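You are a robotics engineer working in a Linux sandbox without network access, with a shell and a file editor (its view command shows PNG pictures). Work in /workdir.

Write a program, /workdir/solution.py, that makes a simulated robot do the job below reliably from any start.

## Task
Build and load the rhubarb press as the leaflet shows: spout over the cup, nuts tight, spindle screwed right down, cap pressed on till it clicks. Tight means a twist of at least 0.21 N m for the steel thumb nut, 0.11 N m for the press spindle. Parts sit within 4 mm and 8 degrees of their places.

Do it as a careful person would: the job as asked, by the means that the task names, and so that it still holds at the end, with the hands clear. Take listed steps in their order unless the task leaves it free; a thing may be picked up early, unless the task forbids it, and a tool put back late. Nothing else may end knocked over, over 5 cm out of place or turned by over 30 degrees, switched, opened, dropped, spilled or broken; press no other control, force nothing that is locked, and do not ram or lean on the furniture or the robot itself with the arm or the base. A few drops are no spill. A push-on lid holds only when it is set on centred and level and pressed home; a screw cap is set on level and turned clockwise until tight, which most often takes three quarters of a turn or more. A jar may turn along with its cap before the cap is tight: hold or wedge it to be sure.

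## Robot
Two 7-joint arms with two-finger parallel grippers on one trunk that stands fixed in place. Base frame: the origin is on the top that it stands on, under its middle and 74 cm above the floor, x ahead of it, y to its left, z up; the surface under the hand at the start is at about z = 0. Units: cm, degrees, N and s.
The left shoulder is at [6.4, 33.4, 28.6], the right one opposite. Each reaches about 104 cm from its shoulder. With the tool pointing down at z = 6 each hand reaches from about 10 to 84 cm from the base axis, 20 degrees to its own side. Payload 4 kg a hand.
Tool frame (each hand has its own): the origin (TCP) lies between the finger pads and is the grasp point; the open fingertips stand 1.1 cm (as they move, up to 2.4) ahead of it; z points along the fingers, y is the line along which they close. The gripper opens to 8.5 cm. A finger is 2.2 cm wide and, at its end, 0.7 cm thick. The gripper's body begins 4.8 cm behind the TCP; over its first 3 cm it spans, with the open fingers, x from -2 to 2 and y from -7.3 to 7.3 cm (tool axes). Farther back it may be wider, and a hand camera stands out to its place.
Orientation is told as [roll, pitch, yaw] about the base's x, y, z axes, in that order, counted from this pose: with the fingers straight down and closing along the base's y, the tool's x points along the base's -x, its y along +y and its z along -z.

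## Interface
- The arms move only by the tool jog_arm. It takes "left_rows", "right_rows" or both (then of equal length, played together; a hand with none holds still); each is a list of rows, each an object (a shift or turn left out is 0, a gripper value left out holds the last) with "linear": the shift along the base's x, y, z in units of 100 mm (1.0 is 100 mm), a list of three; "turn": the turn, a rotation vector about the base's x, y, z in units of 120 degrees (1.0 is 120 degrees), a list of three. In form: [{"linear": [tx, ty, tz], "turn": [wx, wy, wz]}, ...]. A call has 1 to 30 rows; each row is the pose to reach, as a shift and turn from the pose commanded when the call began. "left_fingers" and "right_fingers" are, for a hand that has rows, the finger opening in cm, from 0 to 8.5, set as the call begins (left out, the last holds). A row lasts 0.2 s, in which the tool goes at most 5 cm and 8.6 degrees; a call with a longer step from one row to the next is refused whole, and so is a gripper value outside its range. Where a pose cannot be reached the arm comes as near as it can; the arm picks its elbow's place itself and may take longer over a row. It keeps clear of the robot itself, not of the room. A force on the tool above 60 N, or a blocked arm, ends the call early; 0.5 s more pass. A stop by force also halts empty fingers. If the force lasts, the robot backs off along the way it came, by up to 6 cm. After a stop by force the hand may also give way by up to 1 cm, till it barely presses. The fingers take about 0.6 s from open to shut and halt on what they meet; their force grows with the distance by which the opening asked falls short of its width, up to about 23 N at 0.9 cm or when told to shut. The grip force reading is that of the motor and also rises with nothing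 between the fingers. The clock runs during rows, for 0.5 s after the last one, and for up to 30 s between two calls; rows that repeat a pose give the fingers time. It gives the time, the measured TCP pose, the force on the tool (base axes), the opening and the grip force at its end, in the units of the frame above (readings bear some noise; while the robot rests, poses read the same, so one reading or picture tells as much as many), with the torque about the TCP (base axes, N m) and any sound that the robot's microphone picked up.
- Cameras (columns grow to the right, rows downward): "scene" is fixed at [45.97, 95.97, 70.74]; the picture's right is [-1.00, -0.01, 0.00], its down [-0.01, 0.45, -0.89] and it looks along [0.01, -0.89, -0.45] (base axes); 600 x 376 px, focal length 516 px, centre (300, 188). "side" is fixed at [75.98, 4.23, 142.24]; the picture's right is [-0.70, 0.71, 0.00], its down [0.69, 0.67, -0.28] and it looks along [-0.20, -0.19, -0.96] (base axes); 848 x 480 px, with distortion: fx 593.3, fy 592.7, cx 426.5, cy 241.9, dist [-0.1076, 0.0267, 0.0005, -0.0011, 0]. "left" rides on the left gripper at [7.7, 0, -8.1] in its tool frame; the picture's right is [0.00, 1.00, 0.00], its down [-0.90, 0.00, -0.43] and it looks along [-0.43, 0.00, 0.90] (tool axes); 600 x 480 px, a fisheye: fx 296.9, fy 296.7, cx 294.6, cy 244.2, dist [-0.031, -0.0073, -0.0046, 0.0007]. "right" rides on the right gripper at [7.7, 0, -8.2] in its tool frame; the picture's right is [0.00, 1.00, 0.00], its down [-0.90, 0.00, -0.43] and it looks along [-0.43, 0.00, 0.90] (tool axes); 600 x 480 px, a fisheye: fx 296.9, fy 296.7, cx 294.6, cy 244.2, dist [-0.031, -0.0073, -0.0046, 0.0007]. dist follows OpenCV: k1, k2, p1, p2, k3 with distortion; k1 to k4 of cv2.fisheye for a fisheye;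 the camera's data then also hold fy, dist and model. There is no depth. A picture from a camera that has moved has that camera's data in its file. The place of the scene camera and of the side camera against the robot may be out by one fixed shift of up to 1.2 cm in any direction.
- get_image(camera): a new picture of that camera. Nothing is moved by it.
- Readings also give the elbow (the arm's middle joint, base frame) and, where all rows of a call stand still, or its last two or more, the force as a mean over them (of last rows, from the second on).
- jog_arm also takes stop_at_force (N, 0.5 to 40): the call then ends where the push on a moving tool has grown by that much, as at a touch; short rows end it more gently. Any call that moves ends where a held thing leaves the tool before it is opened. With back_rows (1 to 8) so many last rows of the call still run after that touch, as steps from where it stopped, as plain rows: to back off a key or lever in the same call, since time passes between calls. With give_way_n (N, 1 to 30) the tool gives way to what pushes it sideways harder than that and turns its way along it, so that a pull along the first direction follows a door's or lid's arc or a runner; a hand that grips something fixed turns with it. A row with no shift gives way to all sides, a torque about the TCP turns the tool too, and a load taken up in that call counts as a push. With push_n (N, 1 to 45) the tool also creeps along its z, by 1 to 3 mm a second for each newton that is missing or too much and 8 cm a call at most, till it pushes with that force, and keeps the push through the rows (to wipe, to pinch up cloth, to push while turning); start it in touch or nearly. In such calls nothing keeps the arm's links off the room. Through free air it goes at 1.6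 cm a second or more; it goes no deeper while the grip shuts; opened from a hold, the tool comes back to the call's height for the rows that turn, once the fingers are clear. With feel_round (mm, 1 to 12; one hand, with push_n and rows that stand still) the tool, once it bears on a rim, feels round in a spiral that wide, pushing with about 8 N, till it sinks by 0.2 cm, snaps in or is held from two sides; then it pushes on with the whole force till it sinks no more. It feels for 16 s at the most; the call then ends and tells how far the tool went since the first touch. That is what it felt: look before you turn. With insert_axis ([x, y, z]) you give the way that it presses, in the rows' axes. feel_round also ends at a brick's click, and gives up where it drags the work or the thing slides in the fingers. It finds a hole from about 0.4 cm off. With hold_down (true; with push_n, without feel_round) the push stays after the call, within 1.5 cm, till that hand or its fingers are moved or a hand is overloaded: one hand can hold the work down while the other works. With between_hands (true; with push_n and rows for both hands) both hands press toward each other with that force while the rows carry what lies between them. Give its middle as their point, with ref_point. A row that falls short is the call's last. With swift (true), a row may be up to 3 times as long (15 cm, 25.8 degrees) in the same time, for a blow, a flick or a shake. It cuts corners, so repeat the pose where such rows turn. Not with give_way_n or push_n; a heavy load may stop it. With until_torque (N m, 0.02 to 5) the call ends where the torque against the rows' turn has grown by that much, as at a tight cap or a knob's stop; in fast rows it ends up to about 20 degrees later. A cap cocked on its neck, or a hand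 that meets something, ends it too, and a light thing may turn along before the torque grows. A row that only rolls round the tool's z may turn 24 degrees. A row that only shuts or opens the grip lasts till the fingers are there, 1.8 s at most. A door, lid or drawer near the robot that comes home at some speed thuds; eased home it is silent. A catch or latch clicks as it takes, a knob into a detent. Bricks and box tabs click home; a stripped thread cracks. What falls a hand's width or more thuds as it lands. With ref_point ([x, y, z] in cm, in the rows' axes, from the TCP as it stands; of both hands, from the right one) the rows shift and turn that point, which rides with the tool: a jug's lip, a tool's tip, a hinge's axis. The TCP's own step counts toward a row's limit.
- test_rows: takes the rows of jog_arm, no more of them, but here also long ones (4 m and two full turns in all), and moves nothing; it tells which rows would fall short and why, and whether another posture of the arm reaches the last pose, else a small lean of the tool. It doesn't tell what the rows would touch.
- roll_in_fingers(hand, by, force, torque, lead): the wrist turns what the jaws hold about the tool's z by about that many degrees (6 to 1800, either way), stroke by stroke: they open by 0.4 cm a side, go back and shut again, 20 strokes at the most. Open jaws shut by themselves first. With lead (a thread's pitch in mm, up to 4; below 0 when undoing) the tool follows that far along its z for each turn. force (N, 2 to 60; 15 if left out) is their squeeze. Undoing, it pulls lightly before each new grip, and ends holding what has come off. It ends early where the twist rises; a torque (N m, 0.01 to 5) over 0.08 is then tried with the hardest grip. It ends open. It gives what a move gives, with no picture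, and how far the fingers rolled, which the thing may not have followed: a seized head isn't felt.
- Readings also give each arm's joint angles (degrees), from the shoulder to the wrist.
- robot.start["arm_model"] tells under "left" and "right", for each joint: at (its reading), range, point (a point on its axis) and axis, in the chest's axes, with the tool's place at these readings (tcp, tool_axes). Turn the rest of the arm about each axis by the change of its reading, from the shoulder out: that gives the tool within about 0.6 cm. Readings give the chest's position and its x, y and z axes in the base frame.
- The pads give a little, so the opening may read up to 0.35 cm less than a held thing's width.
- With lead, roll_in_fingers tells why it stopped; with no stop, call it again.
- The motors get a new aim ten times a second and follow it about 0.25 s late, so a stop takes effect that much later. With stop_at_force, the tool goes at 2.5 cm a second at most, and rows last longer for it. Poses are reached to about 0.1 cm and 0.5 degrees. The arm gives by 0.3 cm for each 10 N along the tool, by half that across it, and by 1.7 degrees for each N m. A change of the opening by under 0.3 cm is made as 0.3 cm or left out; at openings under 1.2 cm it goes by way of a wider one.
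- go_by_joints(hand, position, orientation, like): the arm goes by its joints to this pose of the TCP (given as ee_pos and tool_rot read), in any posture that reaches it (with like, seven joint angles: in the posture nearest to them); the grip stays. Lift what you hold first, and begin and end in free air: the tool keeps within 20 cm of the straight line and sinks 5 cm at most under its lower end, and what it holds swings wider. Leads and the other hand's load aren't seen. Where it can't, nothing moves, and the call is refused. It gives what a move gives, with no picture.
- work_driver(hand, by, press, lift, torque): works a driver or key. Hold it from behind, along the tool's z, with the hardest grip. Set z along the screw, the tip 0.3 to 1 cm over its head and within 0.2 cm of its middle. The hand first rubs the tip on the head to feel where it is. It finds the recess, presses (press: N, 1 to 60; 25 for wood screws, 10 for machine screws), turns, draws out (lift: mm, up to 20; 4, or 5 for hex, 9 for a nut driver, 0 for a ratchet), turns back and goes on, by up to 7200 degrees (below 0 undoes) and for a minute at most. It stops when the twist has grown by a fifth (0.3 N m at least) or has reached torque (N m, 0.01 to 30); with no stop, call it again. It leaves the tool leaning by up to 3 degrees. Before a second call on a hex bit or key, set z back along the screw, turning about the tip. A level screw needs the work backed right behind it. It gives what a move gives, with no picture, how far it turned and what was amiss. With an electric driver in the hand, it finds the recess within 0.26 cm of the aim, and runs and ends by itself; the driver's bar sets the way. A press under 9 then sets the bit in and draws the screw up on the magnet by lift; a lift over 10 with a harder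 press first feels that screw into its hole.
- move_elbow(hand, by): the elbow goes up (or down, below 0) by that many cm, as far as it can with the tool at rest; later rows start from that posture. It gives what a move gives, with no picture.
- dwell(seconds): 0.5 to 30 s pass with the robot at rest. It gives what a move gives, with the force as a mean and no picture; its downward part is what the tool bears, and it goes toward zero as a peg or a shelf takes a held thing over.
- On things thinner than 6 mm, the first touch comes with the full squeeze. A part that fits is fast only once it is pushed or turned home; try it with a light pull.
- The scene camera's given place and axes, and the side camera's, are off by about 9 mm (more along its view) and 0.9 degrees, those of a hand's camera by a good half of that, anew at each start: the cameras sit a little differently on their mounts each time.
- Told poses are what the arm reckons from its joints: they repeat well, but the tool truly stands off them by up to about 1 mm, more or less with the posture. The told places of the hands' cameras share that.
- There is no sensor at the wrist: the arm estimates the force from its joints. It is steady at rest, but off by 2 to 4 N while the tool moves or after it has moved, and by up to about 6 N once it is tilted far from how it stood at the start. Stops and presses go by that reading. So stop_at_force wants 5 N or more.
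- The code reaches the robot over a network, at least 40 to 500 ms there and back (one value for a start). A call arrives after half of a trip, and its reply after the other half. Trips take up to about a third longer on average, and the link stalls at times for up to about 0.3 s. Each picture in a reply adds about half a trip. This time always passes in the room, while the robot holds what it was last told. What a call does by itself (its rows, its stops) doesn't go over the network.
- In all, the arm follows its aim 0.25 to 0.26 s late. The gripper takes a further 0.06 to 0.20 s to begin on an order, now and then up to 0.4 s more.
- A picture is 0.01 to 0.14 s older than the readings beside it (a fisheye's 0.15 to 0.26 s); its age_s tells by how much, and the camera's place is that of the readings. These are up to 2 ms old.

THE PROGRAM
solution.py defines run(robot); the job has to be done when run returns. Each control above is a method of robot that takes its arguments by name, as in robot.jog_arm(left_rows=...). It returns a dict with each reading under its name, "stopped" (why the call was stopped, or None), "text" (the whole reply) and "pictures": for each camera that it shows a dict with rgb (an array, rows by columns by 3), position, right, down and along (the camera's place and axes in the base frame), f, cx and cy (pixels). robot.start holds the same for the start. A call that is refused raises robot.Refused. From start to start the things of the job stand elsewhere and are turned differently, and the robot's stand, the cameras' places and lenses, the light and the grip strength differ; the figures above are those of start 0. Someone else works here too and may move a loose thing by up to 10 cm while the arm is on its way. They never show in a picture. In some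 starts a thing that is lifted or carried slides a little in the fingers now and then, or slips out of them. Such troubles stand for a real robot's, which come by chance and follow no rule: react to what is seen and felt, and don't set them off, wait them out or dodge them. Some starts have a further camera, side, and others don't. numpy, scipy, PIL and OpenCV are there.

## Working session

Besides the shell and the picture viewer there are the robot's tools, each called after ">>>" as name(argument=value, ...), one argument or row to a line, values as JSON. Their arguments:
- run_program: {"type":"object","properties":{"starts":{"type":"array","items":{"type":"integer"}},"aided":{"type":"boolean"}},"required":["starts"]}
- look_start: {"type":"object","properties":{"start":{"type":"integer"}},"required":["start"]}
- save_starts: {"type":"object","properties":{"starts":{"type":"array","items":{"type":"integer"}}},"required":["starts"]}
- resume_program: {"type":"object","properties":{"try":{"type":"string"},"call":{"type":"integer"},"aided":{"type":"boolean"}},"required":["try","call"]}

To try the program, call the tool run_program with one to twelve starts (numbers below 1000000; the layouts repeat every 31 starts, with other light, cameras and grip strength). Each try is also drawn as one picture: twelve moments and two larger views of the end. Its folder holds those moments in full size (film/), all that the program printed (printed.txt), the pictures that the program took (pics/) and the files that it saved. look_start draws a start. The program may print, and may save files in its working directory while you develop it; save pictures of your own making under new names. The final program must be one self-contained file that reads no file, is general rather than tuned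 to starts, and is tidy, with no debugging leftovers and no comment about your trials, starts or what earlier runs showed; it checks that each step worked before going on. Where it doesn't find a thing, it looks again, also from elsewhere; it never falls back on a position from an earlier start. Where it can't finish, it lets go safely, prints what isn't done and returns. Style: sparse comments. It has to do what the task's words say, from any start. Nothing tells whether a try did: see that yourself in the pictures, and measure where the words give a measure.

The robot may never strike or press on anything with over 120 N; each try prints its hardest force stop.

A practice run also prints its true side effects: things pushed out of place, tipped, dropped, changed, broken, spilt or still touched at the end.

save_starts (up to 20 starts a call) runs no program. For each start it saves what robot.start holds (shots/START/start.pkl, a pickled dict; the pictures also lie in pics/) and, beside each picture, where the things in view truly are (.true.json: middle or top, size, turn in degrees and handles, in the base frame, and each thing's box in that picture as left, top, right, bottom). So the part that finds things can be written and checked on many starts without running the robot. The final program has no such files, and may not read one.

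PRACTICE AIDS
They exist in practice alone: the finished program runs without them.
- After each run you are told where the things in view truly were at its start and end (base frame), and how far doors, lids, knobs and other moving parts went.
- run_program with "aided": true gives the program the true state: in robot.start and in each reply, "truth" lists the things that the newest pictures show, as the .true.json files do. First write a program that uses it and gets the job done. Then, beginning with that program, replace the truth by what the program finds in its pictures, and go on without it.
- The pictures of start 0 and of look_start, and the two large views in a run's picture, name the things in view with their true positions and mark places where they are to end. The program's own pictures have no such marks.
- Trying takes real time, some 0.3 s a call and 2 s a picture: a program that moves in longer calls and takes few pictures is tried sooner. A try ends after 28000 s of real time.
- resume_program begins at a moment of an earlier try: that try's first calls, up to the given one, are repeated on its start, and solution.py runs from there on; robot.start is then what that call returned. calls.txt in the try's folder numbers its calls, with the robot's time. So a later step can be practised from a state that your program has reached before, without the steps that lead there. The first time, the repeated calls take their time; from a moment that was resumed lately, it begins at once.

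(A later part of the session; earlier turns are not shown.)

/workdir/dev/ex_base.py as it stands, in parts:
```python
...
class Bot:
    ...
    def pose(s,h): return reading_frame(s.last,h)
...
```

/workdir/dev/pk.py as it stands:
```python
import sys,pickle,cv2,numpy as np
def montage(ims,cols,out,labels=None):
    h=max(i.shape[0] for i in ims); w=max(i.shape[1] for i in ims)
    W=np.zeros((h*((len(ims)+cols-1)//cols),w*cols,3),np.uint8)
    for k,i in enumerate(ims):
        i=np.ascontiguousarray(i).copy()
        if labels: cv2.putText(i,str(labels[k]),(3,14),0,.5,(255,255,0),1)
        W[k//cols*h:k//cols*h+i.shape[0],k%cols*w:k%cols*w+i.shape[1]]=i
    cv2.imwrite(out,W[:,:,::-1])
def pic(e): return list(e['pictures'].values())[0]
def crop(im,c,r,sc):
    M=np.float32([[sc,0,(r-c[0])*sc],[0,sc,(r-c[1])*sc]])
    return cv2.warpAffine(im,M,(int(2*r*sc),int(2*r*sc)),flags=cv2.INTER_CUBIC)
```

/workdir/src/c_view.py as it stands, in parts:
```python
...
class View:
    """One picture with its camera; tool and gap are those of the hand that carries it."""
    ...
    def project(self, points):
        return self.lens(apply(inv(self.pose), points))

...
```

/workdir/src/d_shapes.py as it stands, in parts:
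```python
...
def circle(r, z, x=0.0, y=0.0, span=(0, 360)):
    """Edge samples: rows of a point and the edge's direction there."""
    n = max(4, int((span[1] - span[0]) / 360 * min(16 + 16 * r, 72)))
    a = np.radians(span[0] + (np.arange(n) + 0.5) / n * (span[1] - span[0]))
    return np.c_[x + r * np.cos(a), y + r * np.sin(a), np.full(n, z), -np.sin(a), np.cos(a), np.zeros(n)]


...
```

>>> run_program(
  starts=[0,3,4,7,9,11,12,14,15,19,29],
  aided=true,
)

```text
start 0: the program ran to its end; ended at 38 s after 17 calls; force stops 0; side effects: none; picture: runs/010_start0/film.png
truly, at the start (base frame, cm): press base middle [46.7, -28.9, 9.2], turned 135.0 degrees; juice cup middle [55.0, -15.1, 1.8], turned 80.0 degrees; juice strainer middle [38.6, 0.1, 1.3], turned 140.0 degrees; juice pan middle [68.7, -35.0, 1.1], turned -137.0 degrees; press basket middle [81.2, -41.6, 2.9], turned 146.0 degrees; rhubarb pulp bag middle [61.4, -44.9, 0.9], turned 146.0 degrees; drain disc middle [63.4, -65.4, 0.5], turned 34.0 degrees; rhubarb pulp bag middle [34.0, -38.9, 0.9], turned 35.0 degrees; press plate middle [51.6, -50.0, 1.4], turned -123.0 degrees; press beam middle [19.4, 2.7, 0.9], turned 26.0 degrees; press handle middle [20.8, -26.4, 0.7], turned -55.0 degrees; steel thumb nut middle [31.0, -16.7, 0.8], turned -29.0 degrees; steel thumb nut middle [29.1, -23.1, 0.8], turned -8.0 degrees; press spindle middle [40.4, -12.4, 1.4], turned 99.0 degrees; spindle cap middle [34.7, 5.6, 0.9], turned 128.0 degrees; rhubarb press leaflet middle [28.1, -53.8, 13.3], turned 135.0 degrees
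truly, at the end (base frame, cm): press base middle [46.7, -28.9, 9.2], turned 135.0 degrees; juice cup middle [55.0, -15.1, 1.8], turned 80.0 degrees; juice strainer middle [38.6, 0.1, 1.3], turned 140.0 degrees; juice pan middle [68.7, -35.0, 1.1], turned -137.0 degrees; press basket middle [81.2, -41.6, 2.9], turned 146.0 degrees; rhubarb pulp bag middle [61.4, -44.9, 0.9], turned 146.0 degrees; drain disc middle [63.4, -65.4, 0.5], turned 34.0 degrees; rhubarb pulp bag middle [34.0, -38.9, 0.9], turned 35.0 degrees; press plate middle [51.6, -50.0, 1.4], turned -123.0 degrees; press beam middle [19.4, 2.7, 0.9], turned 26.0 degrees; press handle middle [20.8, -26.4, 0.7], turned -55.0 degrees; steel thumb nut middle [31.0, -16.7, 0.8], turned -29.0 degrees; steel thumb nut middle [29.1, -23.1, 0.8], turned -8.0 degrees; press spindle middle [40.4, -12.4, 1.4], turned 99.0 degrees; spindle cap middle [34.7, 5.6, 0.9], turned 128.0 degrees; brass thumb nut middle [82.0, -54.4, 0.8], turned 135.0 degrees

start 3: the program ran to its end; ended at 35 s after 17 calls; force stops 0; side effects: none; picture: runs/010_start3/film.png
truly, at the start (base frame, cm): press base middle [61.1, -28.7, 9.2], turned 135.0 degrees; juice cup middle [64.6, -9.8, 1.8], turned 62.0 degrees; juice strainer middle [51.5, 4.7, 1.3], turned 12.0 degrees; juice pan middle [83.9, -38.5, 1.1], turned 133.0 degrees; press basket middle [98.7, -43.8, 2.9], turned -151.0 degrees; rhubarb pulp bag middle [51.5, -41.6, 0.9], turned 37.0 degrees; drain disc middle [69.9, -58.4, 0.5], turned -180.0 degrees; rhubarb pulp bag middle [76.9, -22.4, 0.9], turned -172.0 degrees; press plate middle [59.8, -48.8, 1.4], turned 43.0 degrees; press beam middle [18.6, -5.1, 0.9], turned -55.0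 degrees; press handle middle [36.9, -14.7, 0.7], turned -51.0 degrees; steel thumb nut middle [54.9, -12.1, 0.8], turned 82.0 degrees; steel thumb nut middle [41.6, -27.6, 0.8], turned 149.0 degrees; press spindle middle [41.9, -8.4, 4.2], turned 165.0 degrees; spindle cap middle [45.2, 1.0, 0.9], turned 79.0 degrees; rhubarb press leaflet middle [33.4, -50.4, 13.3], turned 143.0 degrees
truly, at the end (base frame, cm): press base middle [61.1, -28.7, 9.2], turned 135.0 degrees; juice cup middle [64.6, -9.8, 1.8], turned 62.0 degrees; juice strainer middle [51.5, 4.7, 1.3], turned 12.0 degrees; juice pan middle [83.9, -38.5, 1.1], turned 133.0 degrees; press basket middle [98.7, -43.8, 2.9], turned -151.0 degrees; rhubarb pulp bag middle [51.5, -41.6, 0.9], turned 37.0 degrees; drain disc middle [69.9, -58.4, 0.5], turned -180.0 degrees; rhubarb pulp bag middle [76.9, -22.4, 0.9], turned -172.0 degrees; press plate middle [59.8, -48.8, 1.4], turned 43.0 degrees; press beam middle [18.6, -5.1, 0.9], turned -55.0 degrees; press handle middle [36.9, -14.7, 0.7], turned -51.0 degrees; steel thumb nut middle [54.9, -12.1, 0.8], turned 82.0 degrees; steel thumb nut middle [41.6, -27.6, 0.8], turned 149.0 degrees; press spindle middle [41.9, -8.4, 4.2], turned 165.0 degrees; spindle cap middle [45.2, 1.0, 0.9], turned 79.0 degrees; brass thumb nut middle [96.1, -54.5, 0.8], turned 135.0 degrees

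start 4: the program ran to its end; ended at 32 s after 17 calls; force stops 0; side effects: none; picture: runs/010_start4/film.png
truly, at the start (base frame, cm): press base middle [42.8, 47.0, 9.2], turned -135.0 degrees; juice cup middle [21.1, 39.4, 1.8], turned 98.0 degrees; juice strainer middle [26.6, 55.2, 1.3], turned -120.0 degrees; juice pan middle [54.8, 62.8, 1.1], turned -61.0 degrees; press basket middle [59.3, 84.1, 2.9], turned -35.0 degrees; rhubarb pulp bag middle [61.4, 44.1, 0.9], turned -10.0 degrees; drain disc middle [72.4, 53.5, 0.5], turned 57.0 degrees; rhubarb pulp bag middle [43.1, 71.4, 0.9], turned 109.0 degrees; press plate middle [70.6, 73.2, 1.4], turned 155.0 degrees; press beam middle [17.0, 12.7, 0.9], turned -91.0 degrees; press handle middle [38.2, 19.0, 0.7], turned 33.0 degrees; steel thumb nut middle [30.7, 36.4, 0.8], turned -103.0 degrees; steel thumb nut middle [34.5, 31.9, 0.8], turned -45.0 degrees; press spindle middle [28.1, 30.2, 1.5], turned 75.0 degrees; spindle cap middle [14.8, 29.9, 0.9], turned 29.0 degrees; spindle holder middle [29.2, 25.2, 2.3], turned -115.0 degrees
truly, at the end (base frame, cm): press base middle [42.8, 47.0, 9.2], turned -135.0 degrees; juice cup middle [21.1, 39.4, 1.8], turned 98.0 degrees; juice strainer middle [26.6, 55.2, 1.3], turned -120.0 degrees; juice pan middle [54.8, 62.8, 1.1], turned -61.0 degrees; press basket middle [59.3, 84.1, 2.9], turned -35.0 degrees; rhubarb pulp bag middle [61.4, 44.1, 0.9], turned -10.0 degrees; drain disc middle [72.4, 53.5, 0.5], turned 57.0 degrees; rhubarb pulp bag middle [43.1, 71.4, 0.9], turned 109.0 degrees; press plate middle [70.6, 73.2, 1.4], turned 155.0 degrees; press beam middle [17.0, 12.7, 0.9], turned -91.0 degrees; press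 handle middle [38.2, 19.0, 0.7], turned 33.0 degrees; steel thumb nut middle [30.7, 36.4, 0.8], turned -103.0 degrees; steel thumb nut middle [34.5, 31.9, 0.8], turned -45.0 degrees; press spindle middle [28.1, 30.2, 1.5], turned 75.0 degrees; spindle cap middle [14.8, 29.9, 0.9], turned 29.0 degrees; rhubarb press leaflet middle [75.3, 30.0, 13.3], turned -132.0 degrees

start 7: the program crashed; ended at 32 s after 14 calls; force stops 0; side effects: none; picture: runs/010_start7/film.png
truly, at the start (base frame, cm): press base middle [42.0, -37.4, 9.2], turned -55.0 degrees; juice cup middle [53.6, -15.1, 1.8], turned -62.0 degrees; juice strainer middle [23.4, 7.0, 1.3], turned -108.0 degrees; juice pan middle [67.3, -33.5, 1.1], turned -134.0 degrees; press basket middle [90.9, -48.0, 2.9], turned 116.0 degrees; rhubarb pulp bag middle [80.8, -40.6, 0.9], turned 46.0 degrees; drain disc middle [67.2, -55.3, 0.5], turned 44.0 degrees; rhubarb pulp bag middle [60.7, -44.7, 0.9], turned -26.0 degrees; press plate middle [58.9, -60.7, 1.4], turned -160.0 degrees; press beam middle [15.3, -8.4, 0.9], turned -165.0 degrees; press handle middle [20.5, -30.3, 0.7], turned 136.0 degrees; steel thumb nut middle [45.0, -12.5, 0.8], turned -89.0 degrees; steel thumb nut middle [34.2, -23.5, 0.8], turned 155.0 degrees; press spindle middle [36.7, -2.3, 1.4], turned -173.0 degrees; spindle cap middle [27.0, -2.1, 0.9], turned 14.0 degrees; spindle holder middle [37.5, -6.2, 2.3], turned 135.0 degrees
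truly, at the end (base frame, cm): press base middle [42.0, -37.4, 9.2], turned -55.0 degrees; juice cup middle [53.6, -15.1, 1.8], turned -62.0 degrees; juice strainer middle [23.4, 7.0, 1.3], turned -108.0 degrees; juice pan middle [67.3, -33.5, 1.1], turned -134.0 degrees; press basket middle [90.9, -48.0, 2.9], turned 116.0 degrees; rhubarb pulp bag middle [80.8, -40.6, 0.9], turned 46.0 degrees; drain disc middle [67.2, -55.3, 0.5], turned 44.0 degrees; rhubarb pulp bag middle [60.7, -44.7, 0.9], turned -26.0 degrees; press plate middle [58.9, -60.7, 1.4], turned -160.0 degrees; press beam middle [15.3, -8.4, 0.9], turned -165.0 degrees; press handle middle [20.5, -30.3, 0.7], turned 136.0 degrees; steel thumb nut middle [45.0, -12.5, 0.8], turned -89.0 degrees; steel thumb nut middle [34.2, -23.5, 0.8], turned 155.0 degrees; press spindle middle [36.7, -2.3, 1.4], turned -173.0 degrees; spindle cap middle [27.0, -2.1, 0.9], turned 14.0 degrees; spindle holder middle [37.5, -6.2, 2.3], turned 135.0 degrees
Traceback (most recent call last):
  File "solution.py", line 732, in run
    if o and h.travel(o[0][0],P[o[0][1]]): views.append(snap()); break
             ~~~~~~~~^^^^^^^^^^^^^^^^^^^^
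  File "solution.py", line 664, in travel
    self.swing(via, goal if via is q else None)
    ~~~~~~~~~~^^^^^^^^^^^^^^^^^^^^^^^^^^^^^^^^^
  File "solution.py", line 650, in swing
    raise Trouble("stopped on the way: " + stopped)
<run_path>.Trouble: stopped on the way: stopped (right hand): the arm was blocked (upper arm on something outside); the commanded pose is now the measured one

start 9: the program ran to its end; ended at 38 s after 17 calls; force stops 0; side effects: none; picture: runs/010_start9/film.png
truly, at the start (base frame, cm): press base middle [58.7, -30.4, 9.2], turned 31.0 degrees; juice cup middle [52.0, -14.5, 1.8], turned 135.0 degrees; juice strainer middle [46.0, -4.0, 1.3], turned 175.0 degrees; juice pan middle [74.9, -41.1, 1.1], turned 134.0 degrees; press basket middle [84.5, -54.7, 2.9], turned 137.0 degrees; rhubarb pulp bag middle [70.5, -57.5, 0.9], turned -151.0 degrees; drain disc middle [62.6, -51.7, 0.5], turned 120.0 degrees; rhubarb pulp bag middle [61.3, -70.0, 0.9], turned 64.0 degrees; press plate middle [56.0, -59.0, 1.4], turned 23.0 degrees; press beam middle [17.3, -9.8, 0.9], turned 20.0 degrees; press handle middle [43.8, -49.6, 0.7], turned -59.0 degrees; steel thumb nut middle [44.1, -23.2, 0.8], turned 154.0 degrees; steel thumb nut middle [39.6, -26.9, 0.8], turned -22.0 degrees; press spindle middle [40.1, -11.8, 1.4], turned -49.0 degrees; spindle cap middle [28.2, -1.3, 0.9], turned 168.0 degrees; rhubarb press leaflet middle [26.6, -56.9, 13.3], turned 135.0 degrees
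truly, at the end (base frame, cm): press base middle [58.7, -30.4, 9.2], turned 31.0 degrees; juice cup middle [52.0, -14.5, 1.8], turned 135.0 degrees; juice strainer middle [46.0, -4.0, 1.3], turned 175.0 degrees; juice pan middle [74.9, -41.1, 1.1], turned 134.0 degrees; press basket middle [84.5, -54.7, 2.9], turned 137.0 degrees; rhubarb pulp bag middle [70.5, -57.5, 0.9], turned -151.0 degrees; drain disc middle [62.6, -51.7, 0.5], turned 120.0 degrees; rhubarb pulp bag middle [61.3, -70.0, 0.9], turned 64.0 degrees; press plate middle [56.0, -59.0, 1.4], turned 23.0 degrees; press beam middle [17.3, -9.8, 0.9], turned 20.0 degrees; press handle middle [43.8, -49.6, 0.7], turned -59.0 degrees; steel thumb nut middle [44.1, -23.2, 0.8], turned 154.0 degrees; steel thumb nut middle [39.6, -26.9, 0.8], turned -22.0 degrees; press spindle middle [40.1, -11.8, 1.4], turned -49.0 degrees; spindle cap middle [28.2, -1.3, 0.9], turned 168.0 degrees; brass thumb nut middle [89.1, -61.5, 0.8], turned 135.0 degrees

start 11: the program ran to its end; ended at 31 s after 16 calls; force stops 0; side effects: none; picture: runs/010_start11/film.png
truly, at the start (base frame, cm): press base middle [50.2, -26.2, 9.2], turned 38.0 degrees; juice cup middle [45.2, -5.0, 1.8], turned -128.0 degrees; juice strainer middle [25.4, 10.5, 1.3], turned -92.0 degrees; juice pan middle [68.7, -34.4, 1.1], turned 133.0 degrees; press basket middle [76.6, -47.4, 2.9], turned 150.0 degrees; rhubarb pulp bag middle [59.0, -42.6, 0.9], turned 148.0 degrees; drain disc middle [35.7, -41.2, 0.5], turned 177.0 degrees; rhubarb pulp bag middle [65.5, -64.1, 0.9], turned 140.0 degrees; press plate middle [51.5, -51.0, 1.4], turned -166.0 degrees; press beam middle [9.8, -7.7, 0.9], turned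 -161.0 degrees; press handle middle [23.1, -16.0, 0.7], turned 168.0 degrees; steel thumb nut middle [39.4, -9.1, 0.8], turned -160.0 degrees; steel thumb nut middle [34.0, -17.6, 0.8], turned -5.0 degrees; press spindle middle [31.6, -3.2, 1.4], turned 107.0 degrees; spindle cap middle [40.0, 3.9, 0.9], turned -165.0 degrees; rhubarb press leaflet middle [27.3, -60.1, 13.3], turned 124.0 degrees
truly, at the end (base frame, cm): press base middle [50.2, -26.2, 9.2], turned 38.0 degrees; juice cup middle [45.2, -5.0, 1.8], turned -128.0 degrees; juice strainer middle [25.4, 10.5, 1.3], turned -92.0 degrees; juice pan middle [68.7, -34.4, 1.1], turned 133.0 degrees; press basket middle [76.6, -47.4, 2.9], turned 150.0 degrees; rhubarb pulp bag middle [59.0, -42.6, 0.9], turned 148.0 degrees; drain disc middle [35.7, -41.2, 0.5], turned 177.0 degrees; rhubarb pulp bag middle [65.5, -64.1, 0.9], turned 140.0 degrees; press plate middle [51.5, -51.0, 1.4], turned -166.0 degrees; press beam middle [9.8, -7.7, 0.9], turned -161.0 degrees; press handle middle [23.1, -16.0, 0.7], turned 168.0 degrees; steel thumb nut middle [39.4, -9.1, 0.8], turned -160.0 degrees; steel thumb nut middle [34.0, -17.6, 0.8], turned -5.0 degrees; press spindle middle [31.6, -3.2, 1.4], turned 107.0 degrees; spindle cap middle [40.0, 3.9, 0.9], turned -165.0 degrees; brass thumb nut middle [82.0, -54.4, 0.8], turned 135.0 degrees

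start 12: the program crashed; ended at 1915 s after 4943 calls; force stops 0; side effects: none; picture: runs/010_start12/film.png
truly, at the start (base frame, cm): press base middle [33.0, -53.5, 9.2], turned 90.0 degrees; juice cup middle [47.1, -36.3, 1.8], turned 135.0 degrees; juice strainer middle [14.9, -20.8, 1.3], turned 98.0 degrees; juice pan middle [43.9, -73.2, 1.1], turned -70.0 degrees; press basket middle [49.9, -92.7, 2.9], turned 68.0 degrees; rhubarb pulp bag middle [16.9, -45.5, 0.9], turned -59.0 degrees; drain disc middle [18.8, -94.0, 0.5], turned 173.0 degrees; rhubarb pulp bag middle [27.4, -74.9, 0.9], turned 72.0 degrees; press plate middle [16.9, -79.6, 1.4], turned -30.0 degrees; press beam middle [39.1, -6.8, 0.9], turned 115.0 degrees; press handle middle [17.2, -65.0, 0.7], turned 133.0 degrees; steel thumb nut middle [46.4, -49.8, 0.8], turned 149.0 degrees; steel thumb nut middle [20.0, -29.4, 0.8], turned 7.0 degrees; press spindle middle [30.9, -26.0, 1.4], turned 92.0 degrees; spindle cap middle [37.7, -37.1, 0.9], turned 27.0 degrees; rhubarb press leaflet middle [0.3, -62.1, 13.3], turned 88.0 degrees
truly, at the end (base frame, cm): press base middle [33.0, -53.5, 9.2], turned 90.0 degrees; juice cup middle [47.1, -36.3, 1.8], turned 135.0 degrees; juice strainer middle [14.9, -20.8, 1.3], turned 98.0 degrees; juice pan middle [43.9, -73.2, 1.1], turned -70.0 degrees; press basket middle [49.9, -92.7, 2.9], turned 68.0 degrees; rhubarb pulp bag middle [16.9, -45.5, 0.9], turned -59.0 degrees; drain disc middle [18.8, -94.0, 0.5], turned 173.0 degrees; rhubarb pulp bag middle [27.4, -74.9, 0.9], turned 72.0 degrees; press plate middle [16.9, -79.6, 1.4], turned -30.0 degrees; press beam middle [39.1, -6.8, 0.9], turned 115.0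 degrees; press handle middle [17.2, -65.0, 0.7], turned 133.0 degrees; steel thumb nut middle [46.4, -49.8, 0.8], turned 149.0 degrees; steel thumb nut middle [20.0, -29.4, 0.8], turned 7.0 degrees; press spindle middle [30.9, -26.0, 1.4], turned 92.0 degrees; spindle cap middle [37.7, -37.1, 0.9], turned 27.0 degrees
ound no way there; nothing moved

During handling of the above exception, another exception occurred:

Traceback (most recent call last):
  File "solution.py", line 732, in run
    if o and h.travel(o[0][0],P[o[0][1]]): views.append(snap()); break
             ~~~~~~~~^^^^^^^^^^^^^^^^^^^^
  File "solution.py", line 668, in travel
    return self.travel(q, goal)
           ~~~~~~~~~~~^^^^^^^^^
  File "solution.py", line 668, in travel
    return self.travel(q, goal)
           ~~~~~~~~~~~^^^^^^^^^
  File "solution.py", line 668, in travel
    return self.travel(q, goal)
           ~~~~~~~~~~~^^^^^^^^^
  File "solution.py", line 664, in travel
    self.swing(via, goal if via is q else None)
    ~~~~~~~~~~^^^^^^^^^^^^^^^^^^^^^^^^^^^^^^^^^
  File "solution.py", line 647, in swing
    stopped = self.order("go_by_joints", hand=self.side, position=list(poses[end, :3, 3]), orientation=list(angles), like=list(way[end]))
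  File "solution.py", line 607, in order
    self.reply = getattr(self.robot, control)(**arguments)
                 ~~~~~~~~~~~~~~~~~~~~~~~~~~~~^^^^^^^^^^^^^
RecursionError: maximum recursion depth exceeded

start 14: the program crashed; ended at 3103 s after 4456 calls; force stops 0; side effects: none; picture: runs/010_start14/film.png
truly, at the start (base frame, cm): press base middle [41.0, 46.3, 9.2], turned -48.0 degrees; juice cup middle [16.4, 40.0, 1.8], turned 34.0 degrees; juice strainer middle [25.7, 54.6, 1.3], turned -90.0 degrees; juice pan middle [49.0, 65.4, 1.1], turned -143.0 degrees; press basket middle [55.7, 79.2, 2.9], turned -94.0 degrees; rhubarb pulp bag middle [81.1, 58.8, 0.9], turned 171.0 degrees; drain disc middle [66.6, 73.4, 0.5], turned 156.0 degrees; rhubarb pulp bag middle [58.0, 52.1, 0.9], turned 111.0 degrees; press plate middle [69.9, 49.7, 1.4], turned -48.0 degrees; press beam middle [24.8, 8.8, 0.9], turned -60.0 degrees; press handle middle [23.0, 22.6, 0.7], turned -42.0 degrees; steel thumb nut middle [31.5, 26.6, 0.8], turned 85.0 degrees; steel thumb nut middle [47.3, 28.6, 0.8], turned -33.0 degrees; press spindle middle [25.8, 38.6, 4.2], turned -136.0 degrees; spindle cap middle [22.5, 34.1, 0.9], turned -80.0 degrees; rhubarb press leaflet middle [62.7, 16.0, 13.3], turned -148.0 degrees
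truly, at the end (base frame, cm): press base middle [41.0, 46.3, 9.2], turned -48.0 degrees; juice cup middle [16.4, 40.0, 1.8], turned 34.0 degrees; juice strainer middle [25.7, 54.6, 1.3], turned -90.0 degrees; juice pan middle [49.0, 65.4, 1.1], turned -143.0 degrees; press basket middle [55.7, 79.2, 2.9], turned -94.0 degrees; rhubarb pulp bag middle [81.1, 58.8, 0.9], turned 171.0 degrees; drain disc middle [66.6, 73.4, 0.5], turned 156.0 degrees; rhubarb pulp bag middle [58.0, 52.1, 0.9], turned 111.0 degrees; press plate middle [69.9, 49.7, 1.4], turned -48.0 degrees; press beam middle [24.8, 8.8, 0.9], turned -60.0 degrees; press handle middle [23.0, 22.6, 0.7], turned -42.0 degrees; steel thumb nut middle [31.5, 26.6, 0.8], turned 85.0 degrees; steel thumb nut middle [47.3, 28.6, 0.8], turned -33.0 degrees; press spindle middle [25.8, 38.6, 4.2], turned -136.0 degrees; spindle cap middle [22.5, 34.1, 0.9], turned -80.0 degrees
ound no way there; nothing moved

During handling of the above exception, another exception occurred:

Traceback (most recent call last):
  File "solution.py", line 732, in run
    if o and h.travel(o[0][0],P[o[0][1]]): views.append(snap()); break
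             ~~~~~~~~^^^^^^^^^^^^^^^^^^^^
  File "solution.py", line 668, in travel
    return self.travel(q, goal)
           ~~~~~~~~~~~^^^^^^^^^
  File "solution.py", line 668, in travel
    return self.travel(q, goal)
           ~~~~~~~~~~~^^^^^^^^^
  File "solution.py", line 668, in travel
    return self.travel(q, goal)
           ~~~~~~~~~~~^^^^^^^^^
  File "solution.py", line 664, in travel
    self.swing(via, goal if via is q else None)
    ~~~~~~~~~~^^^^^^^^^^^^^^^^^^^^^^^^^^^^^^^^^
  File "solution.py", line 647, in swing
    stopped = self.order("go_by_joints", hand=self.side, position=list(poses[end, :3, 3]), orientation=list(angles), like=list(way[end]))
  File "solution.py", line 607, in order
    self.reply = getattr(self.robot, control)(**arguments)
                 ~~~~~~~~~~~~~~~~~~~~~~~~~~~~^^^^^^^^^^^^^
RecursionError: maximum recursion depth exceeded

start 15: the program crashed; ended at 2136 s after 3963 calls; force stops 0; side effects: none; picture: runs/010_start15/film.png
truly, at the start (base frame, cm): press base middle [35.3, -64.1, 9.2], turned -11.0 degrees; juice cup middle [52.7, -55.9, 1.8], turned -70.0 degrees; juice strainer middle [22.6, -37.4, 1.3], turned 115.0 degrees; juice pan middle [43.3, -87.4, 1.1], turned 156.0 degrees; press basket middle [48.0, -103.8, 2.9], turned -172.0 degrees; rhubarb pulp bag middle [30.5, -89.9, 0.9], turned 75.0 degrees; drain disc middle [17.2, -82.4, 0.5], turned -18.0 degrees; rhubarb pulp bag middle [32.0, -101.9, 0.9], turned 25.0 degrees; press plate middle [14.4, -96.1, 1.4], turned 32.0 degrees; press beam middle [17.9, -23.3, 0.9], turned 171.0 degrees; press handle middle [19.3, -70.6, 0.7], turned -82.0 degrees; steel thumb nut middle [24.8, -47.5, 0.8], turned 20.0 degrees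; steel thumb nut middle [34.0, -49.6, 0.8], turned 98.0 degrees; press spindle middle [43.7, -45.5, 1.4], turned -29.0 degrees; spindle cap middle [35.1, -28.1, 0.9], turned -38.0 degrees; rhubarb press leaflet middle [-2.3, -63.1, 13.3], turned 97.0 degrees
truly, at the end (base frame, cm): press base middle [35.3, -64.1, 9.2], turned -11.0 degrees; juice cup middle [52.7, -55.9, 1.8], turned -70.0 degrees; juice strainer middle [22.6, -37.4, 1.3], turned 115.0 degrees; juice pan middle [43.3, -87.4, 1.1], turned 156.0 degrees; press basket middle [48.0, -103.8, 2.9], turned -172.0 degrees; rhubarb pulp bag middle [30.5, -89.9, 0.9], turned 75.0 degrees; drain disc middle [17.2, -82.4, 0.5], turned -18.0 degrees; rhubarb pulp bag middle [32.0, -101.9, 0.9], turned 25.0 degrees; press plate middle [14.4, -96.1, 1.4], turned 32.0 degrees; press beam middle [17.9, -23.3, 0.9], turned 171.0 degrees; press handle middle [19.3, -70.6, 0.7], turned -82.0 degrees; steel thumb nut middle [24.8, -47.5, 0.8], turned 20.0 degrees; steel thumb nut middle [34.0, -49.6, 0.8], turned 98.0 degrees; press spindle middle [43.7, -45.5, 1.4], turned -29.0 degrees; spindle cap middle [35.1, -28.1, 0.9], turned -38.0 degrees
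ound no way there; nothing moved

During handling of the above exception, another exception occurred:

Traceback (most recent call last):
  File "solution.py", line 732, in run
    if o and h.travel(o[0][0],P[o[0][1]]): views.append(snap()); break
             ~~~~~~~~^^^^^^^^^^^^^^^^^^^^
  File "solution.py", line 668, in travel
    return self.travel(q, goal)
           ~~~~~~~~~~~^^^^^^^^^
  File "solution.py", line 668, in travel
    return self.travel(q, goal)
           ~~~~~~~~~~~^^^^^^^^^
  File "solution.py", line 668, in travel
    return self.travel(q, goal)
           ~~~~~~~~~~~^^^^^^^^^
  File "solution.py", line 664, in travel
    self.swing(via, goal if via is q else None)
    ~~~~~~~~~~^^^^^^^^^^^^^^^^^^^^^^^^^^^^^^^^^
  File "solution.py", line 647, in swing
    stopped = self.order("go_by_joints", hand=self.side, position=list(poses[end, :3, 3]), orientation=list(angles), like=list(way[end]))
  File "solution.py", line 607, in order
    self.reply = getattr(self.robot, control)(**arguments)
                 ~~~~~~~~~~~~~~~~~~~~~~~~~~~~^^^^^^^^^^^^^
RecursionError: maximum recursion depth exceeded

start 19: the program ran to its end; ended at 36 s after 18 calls; force stops 0; side effects: none; picture: runs/010_start19/film.png
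truly, at the start (base frame, cm): press base middle [45.9, -27.6, 9.2], turned -36.0 degrees; juice cup middle [57.1, -9.6, 1.8], turned -90.0 degrees; juice strainer middle [42.2, 3.6, 1.3], turned -48.0 degrees; juice pan middle [67.8, -35.0, 1.1], turned 134.0 degrees; press basket middle [75.9, -48.4, 2.9], turned 143.0 degrees; rhubarb pulp bag middle [55.4, -41.6, 0.9], turned 133.0 degrees; drain disc middle [68.4, -64.6, 0.5], turned 134.0 degrees; rhubarb pulp bag middle [35.4, -40.3, 0.9], turned -120.0 degrees; press plate middle [56.3, -55.1, 1.4], turned -9.0 degrees; press beam middle [11.9, -16.9, 0.9], turned 21.0 degrees; press handle middle [23.1, -30.5, 0.7], turned -32.0 degrees; steel thumb nut middle [37.2, -11.9, 0.8], turned 3.0 degrees; steel thumb nut middle [27.9, -19.0, 0.8], turned 155.0 degrees; press spindle middle [45.3, -5.2, 1.4], turned -73.0 degrees; spindle cap middle [23.1, -2.6, 0.9], turned -164.0 degrees; rhubarb press leaflet middle [24.0, -56.9, 13.3], turned 146.0 degrees
truly, at the end (base frame, cm): press base middle [45.9, -27.6, 9.2], turned -36.0 degrees; juice cup middle [57.1, -9.6, 1.8], turned -90.0 degrees; juice strainer middle [42.2, 3.6, 1.3], turned -48.0 degrees; juice pan middle [67.8, -35.0, 1.1], turned 134.0 degrees; press basket middle [75.9, -48.4, 2.9], turned 143.0 degrees; rhubarb pulp bag middle [55.4, -41.6, 0.9], turned 133.0 degrees; drain disc middle [68.4, -64.6, 0.5], turned 134.0 degrees; rhubarb pulp bag middle [35.4, -40.3, 0.9], turned -120.0 degrees; press plate middle [56.3, -55.1, 1.4], turned -9.0 degrees; press beam middle [11.9, -16.9, 0.9], turned 21.0 degrees; press handle middle [23.1, -30.5, 0.7], turned -32.0 degrees; steel thumb nut middle [37.2, -11.9, 0.8], turned 3.0 degrees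; steel thumb nut middle [27.9, -19.0, 0.8], turned 155.0 degrees; press spindle middle [45.3, -5.2, 1.4], turned -73.0 degrees; spindle cap middle [23.1, -2.6, 0.9], turned -164.0 degrees; brass thumb nut middle [82.0, -54.4, 0.8], turned 135.0 degrees

start 29: the program ran to its end; ended at 42 s after 19 calls; force stops 0; side effects: none; picture: runs/010_start29/film.png
truly, at the start (base frame, cm): press base middle [44.8, -39.6, 9.2], turned -131.0 degrees; juice cup middle [57.6, -17.8, 1.8], turned 61.0 degrees; juice strainer middle [48.3, -0.9, 1.3], turned -127.0 degrees; juice pan middle [70.0, -31.1, 1.1], turned 89.0 degrees; press basket middle [85.5, -47.6, 2.9], turned 158.0 degrees; rhubarb pulp bag middle [62.3, -49.9, 0.9], turned 111.0 degrees; drain disc middle [73.9, -52.2, 0.5], turned -116.0 degrees; rhubarb pulp bag middle [68.7, -61.6, 0.9], turned 64.0 degrees; press plate middle [53.8, -55.4, 1.4], turned 28.0 degrees; press beam middle [23.7, -17.2, 0.9], turned 115.0 degrees; press handle middle [33.7, 0.7, 0.7], turned 114.0 degrees; steel thumb nut middle [41.7, -23.1, 0.8], turned -36.0 degrees; steel thumb nut middle [33.6, -26.8, 0.8], turned -130.0 degrees; press spindle middle [43.3, -12.3, 1.4], turned 41.0 degrees; spindle cap middle [38.4, 6.3, 0.9], turned -154.0 degrees; rhubarb press leaflet middle [33.5, -65.9, 13.3], turned 122.0 degrees
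truly, at the end (base frame, cm): press base middle [44.8, -39.6, 9.2], turned -131.0 degrees; juice cup middle [57.6, -17.8, 1.8], turned 61.0 degrees; juice strainer middle [48.3, -0.9, 1.3], turned -127.0 degrees; juice pan middle [70.0, -31.1, 1.1], turned 89.0 degrees; press basket middle [85.5, -47.6, 2.9], turned 158.0 degrees; rhubarb pulp bag middle [62.3, -49.9, 0.9], turned 111.0 degrees; drain disc middle [73.9, -52.2, 0.5], turned -116.0 degrees; rhubarb pulp bag middle [68.7, -61.6, 0.9], turned 64.0 degrees; press plate middle [53.8, -55.4, 1.4], turned 28.0 degrees; press beam middle [23.7, -17.2, 0.9], turned 115.0 degrees; press handle middle [33.7, 0.7, 0.7], turned 114.0 degrees; steel thumb nut middle [41.7, -23.1, 0.8], turned -36.0 degrees; steel thumb nut middle [33.6, -26.8, 0.8], turned -130.0 degrees; press spindle middle [43.3, -12.3, 1.4], turned 41.0 degrees; spindle cap middle [38.4, 6.3, 0.9], turned -154.0 degrees; brass thumb nut middle [89.1, -61.5, 0.8], turned 135.0 degrees
```

View /workdir/runs/010_start7/film.png

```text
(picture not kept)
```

```bash
cd /workdir; cat >> dev/lib.py <<'E'
def survey(s,run=None):
    f=sorted(glob.glob(f'/workdir/runs/*_start{s}/survey.pkl'))[-1]
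    L=pickle.load(open(f,'rb'))
    return [View(e['pic'],tool=e['tool'],gap=round(e['gap'],2)) for e in L],L
def gam(rgb): return (255*np.clip(rgb/255,0,1)**.7).astype(np.uint8)
E
cat > /tmp/t.py <<'E'
exec(open('/workdir/dev/lib.py').read())
ims=[]
def draw(v,sc):
    im=cv2.resize(gam(v.rgb),None,fx=sc,fy=sc,interpolation=cv2.INTER_CUBIC)
    for z in (0,5,10,15,20,30,40,50,60):
        for p in v.project(circle(6 if z<16 else 2.5,z)[:,:3])*sc: cv2.circle(im,(int(p[0]),int(p[1])),1,(255,255,0),-1)
    for z in (0,10,20,30):
        for y in(33,-33):
            for p in v.project(circle(4.7,z,6,y)[:,:3])*sc: cv2.circle(im,(int(p[0]),int(p[1])),1,(0,255,255),-1)
    return im
for s in (0,11):
    V,L=survey(s); v=min(V,key=lambda v:np.linalg.norm(v.pose[:2,3]-[15,0])); ims.append(draw(v,1))
for s in (0,13,2,25):
    st=pickle.load(open(f'shots/{s}/start.pkl','rb')); v=View(st['pictures']['side' if s==0 else 'scene']); im=draw(v,2); c=v.project(np.array([0,0,22.]))*2; ims.append(crop(im,c,270,1)[:480])
montage(ims,3,'pics/m1.png')
E
python3 /tmp/t.py
```

```text
(no output)
```

View /workdir/pics/m1.png

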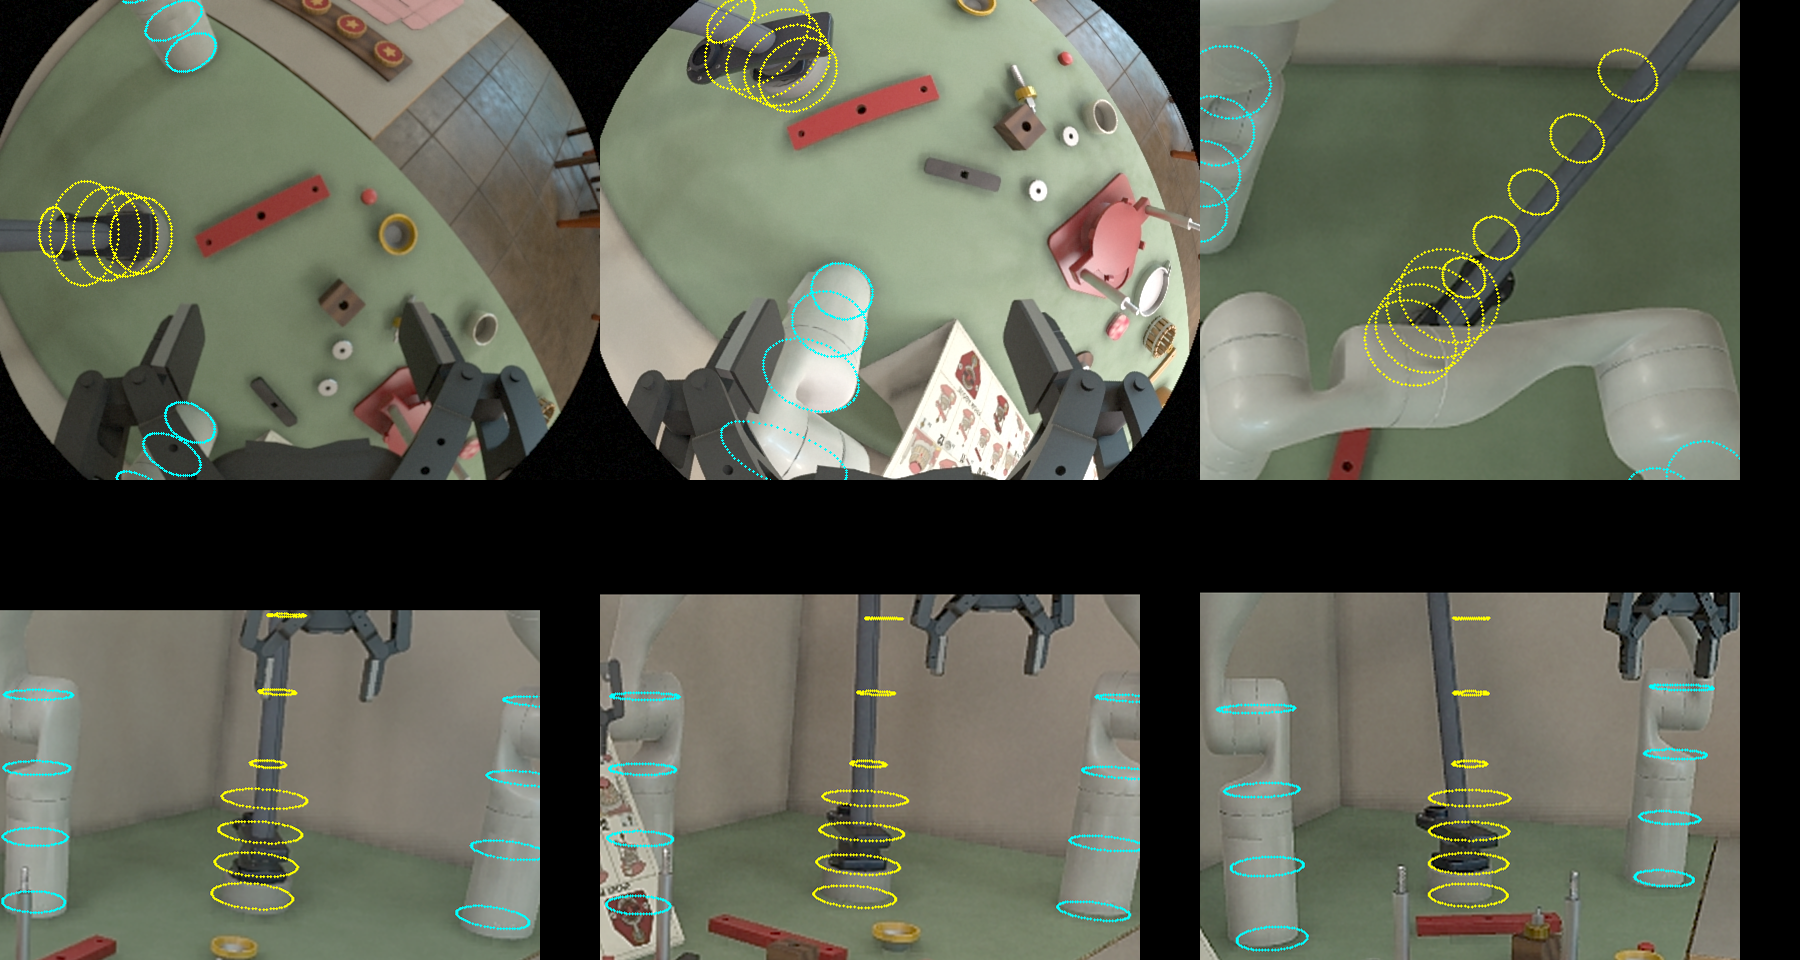

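```bash
cd /workdir; python3 - <<'E'
p='/workdir/src/c_view.py'; s=open(p).read()
s+='''
    @functools.cached_property
    def tones(self):
        """Log of red over green, of blue over green and of brightness, each against the bench."""
        log = np.log(cv2.GaussianBlur(self.rgb, (0, 0), 0.8) + 3)
        tones = np.dstack([log[..., 0] - log[..., 1], log[..., 2] - log[..., 1], log[..., 1]])
        green = tones[(tones[..., 0] < -0.04) & (tones[..., 1] < -0.04) & (tones[..., 2] > 3.3)][::7, :2]
        bench = np.median(green, 0) if len(green) else np.array([-0.2, -0.3])
        for reach in (0.12, 0.08, 0.06):
            near = np.linalg.norm(green - bench, axis=1) < reach
            bench = green[near].mean(0) if near.any() else bench
        tones[..., :2] -= bench
        bare = (np.linalg.norm(tones[..., :2], axis=2) < 0.1).astype(np.float32)
        light = [sum(w * cv2.blur(v, (n, n)) for w, n in ((1, 81), (0.02, 601))) for v in (bare * tones[..., 2], bare)]
        tones[..., 2] -= light[0] / (light[1] + 1e-9)
        return tones
'''
open(p,'w').write(s)
E
cat > /tmp/t.py <<'E'
exec(open('/workdir/dev/lib.py').read())
ims=[]
for s in (0,3,4,9,11,19,24,29):
    V,L=survey(s); v=V[0]; t=v.tones
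    im=np.clip(np.dstack([t[...,0]*250+128,t[...,2]*80+128,t[...,1]*250+128]),0,255).astype(np.uint8)
    ims+=[gam(v.rgb)[:400],im[:400]]
montage([cv2.resize(i,None,fx=.8,fy=.8) for i in ims],4,'pics/m1.png')
E
python3 /tmp/t.py
```

```text
(no output)
```

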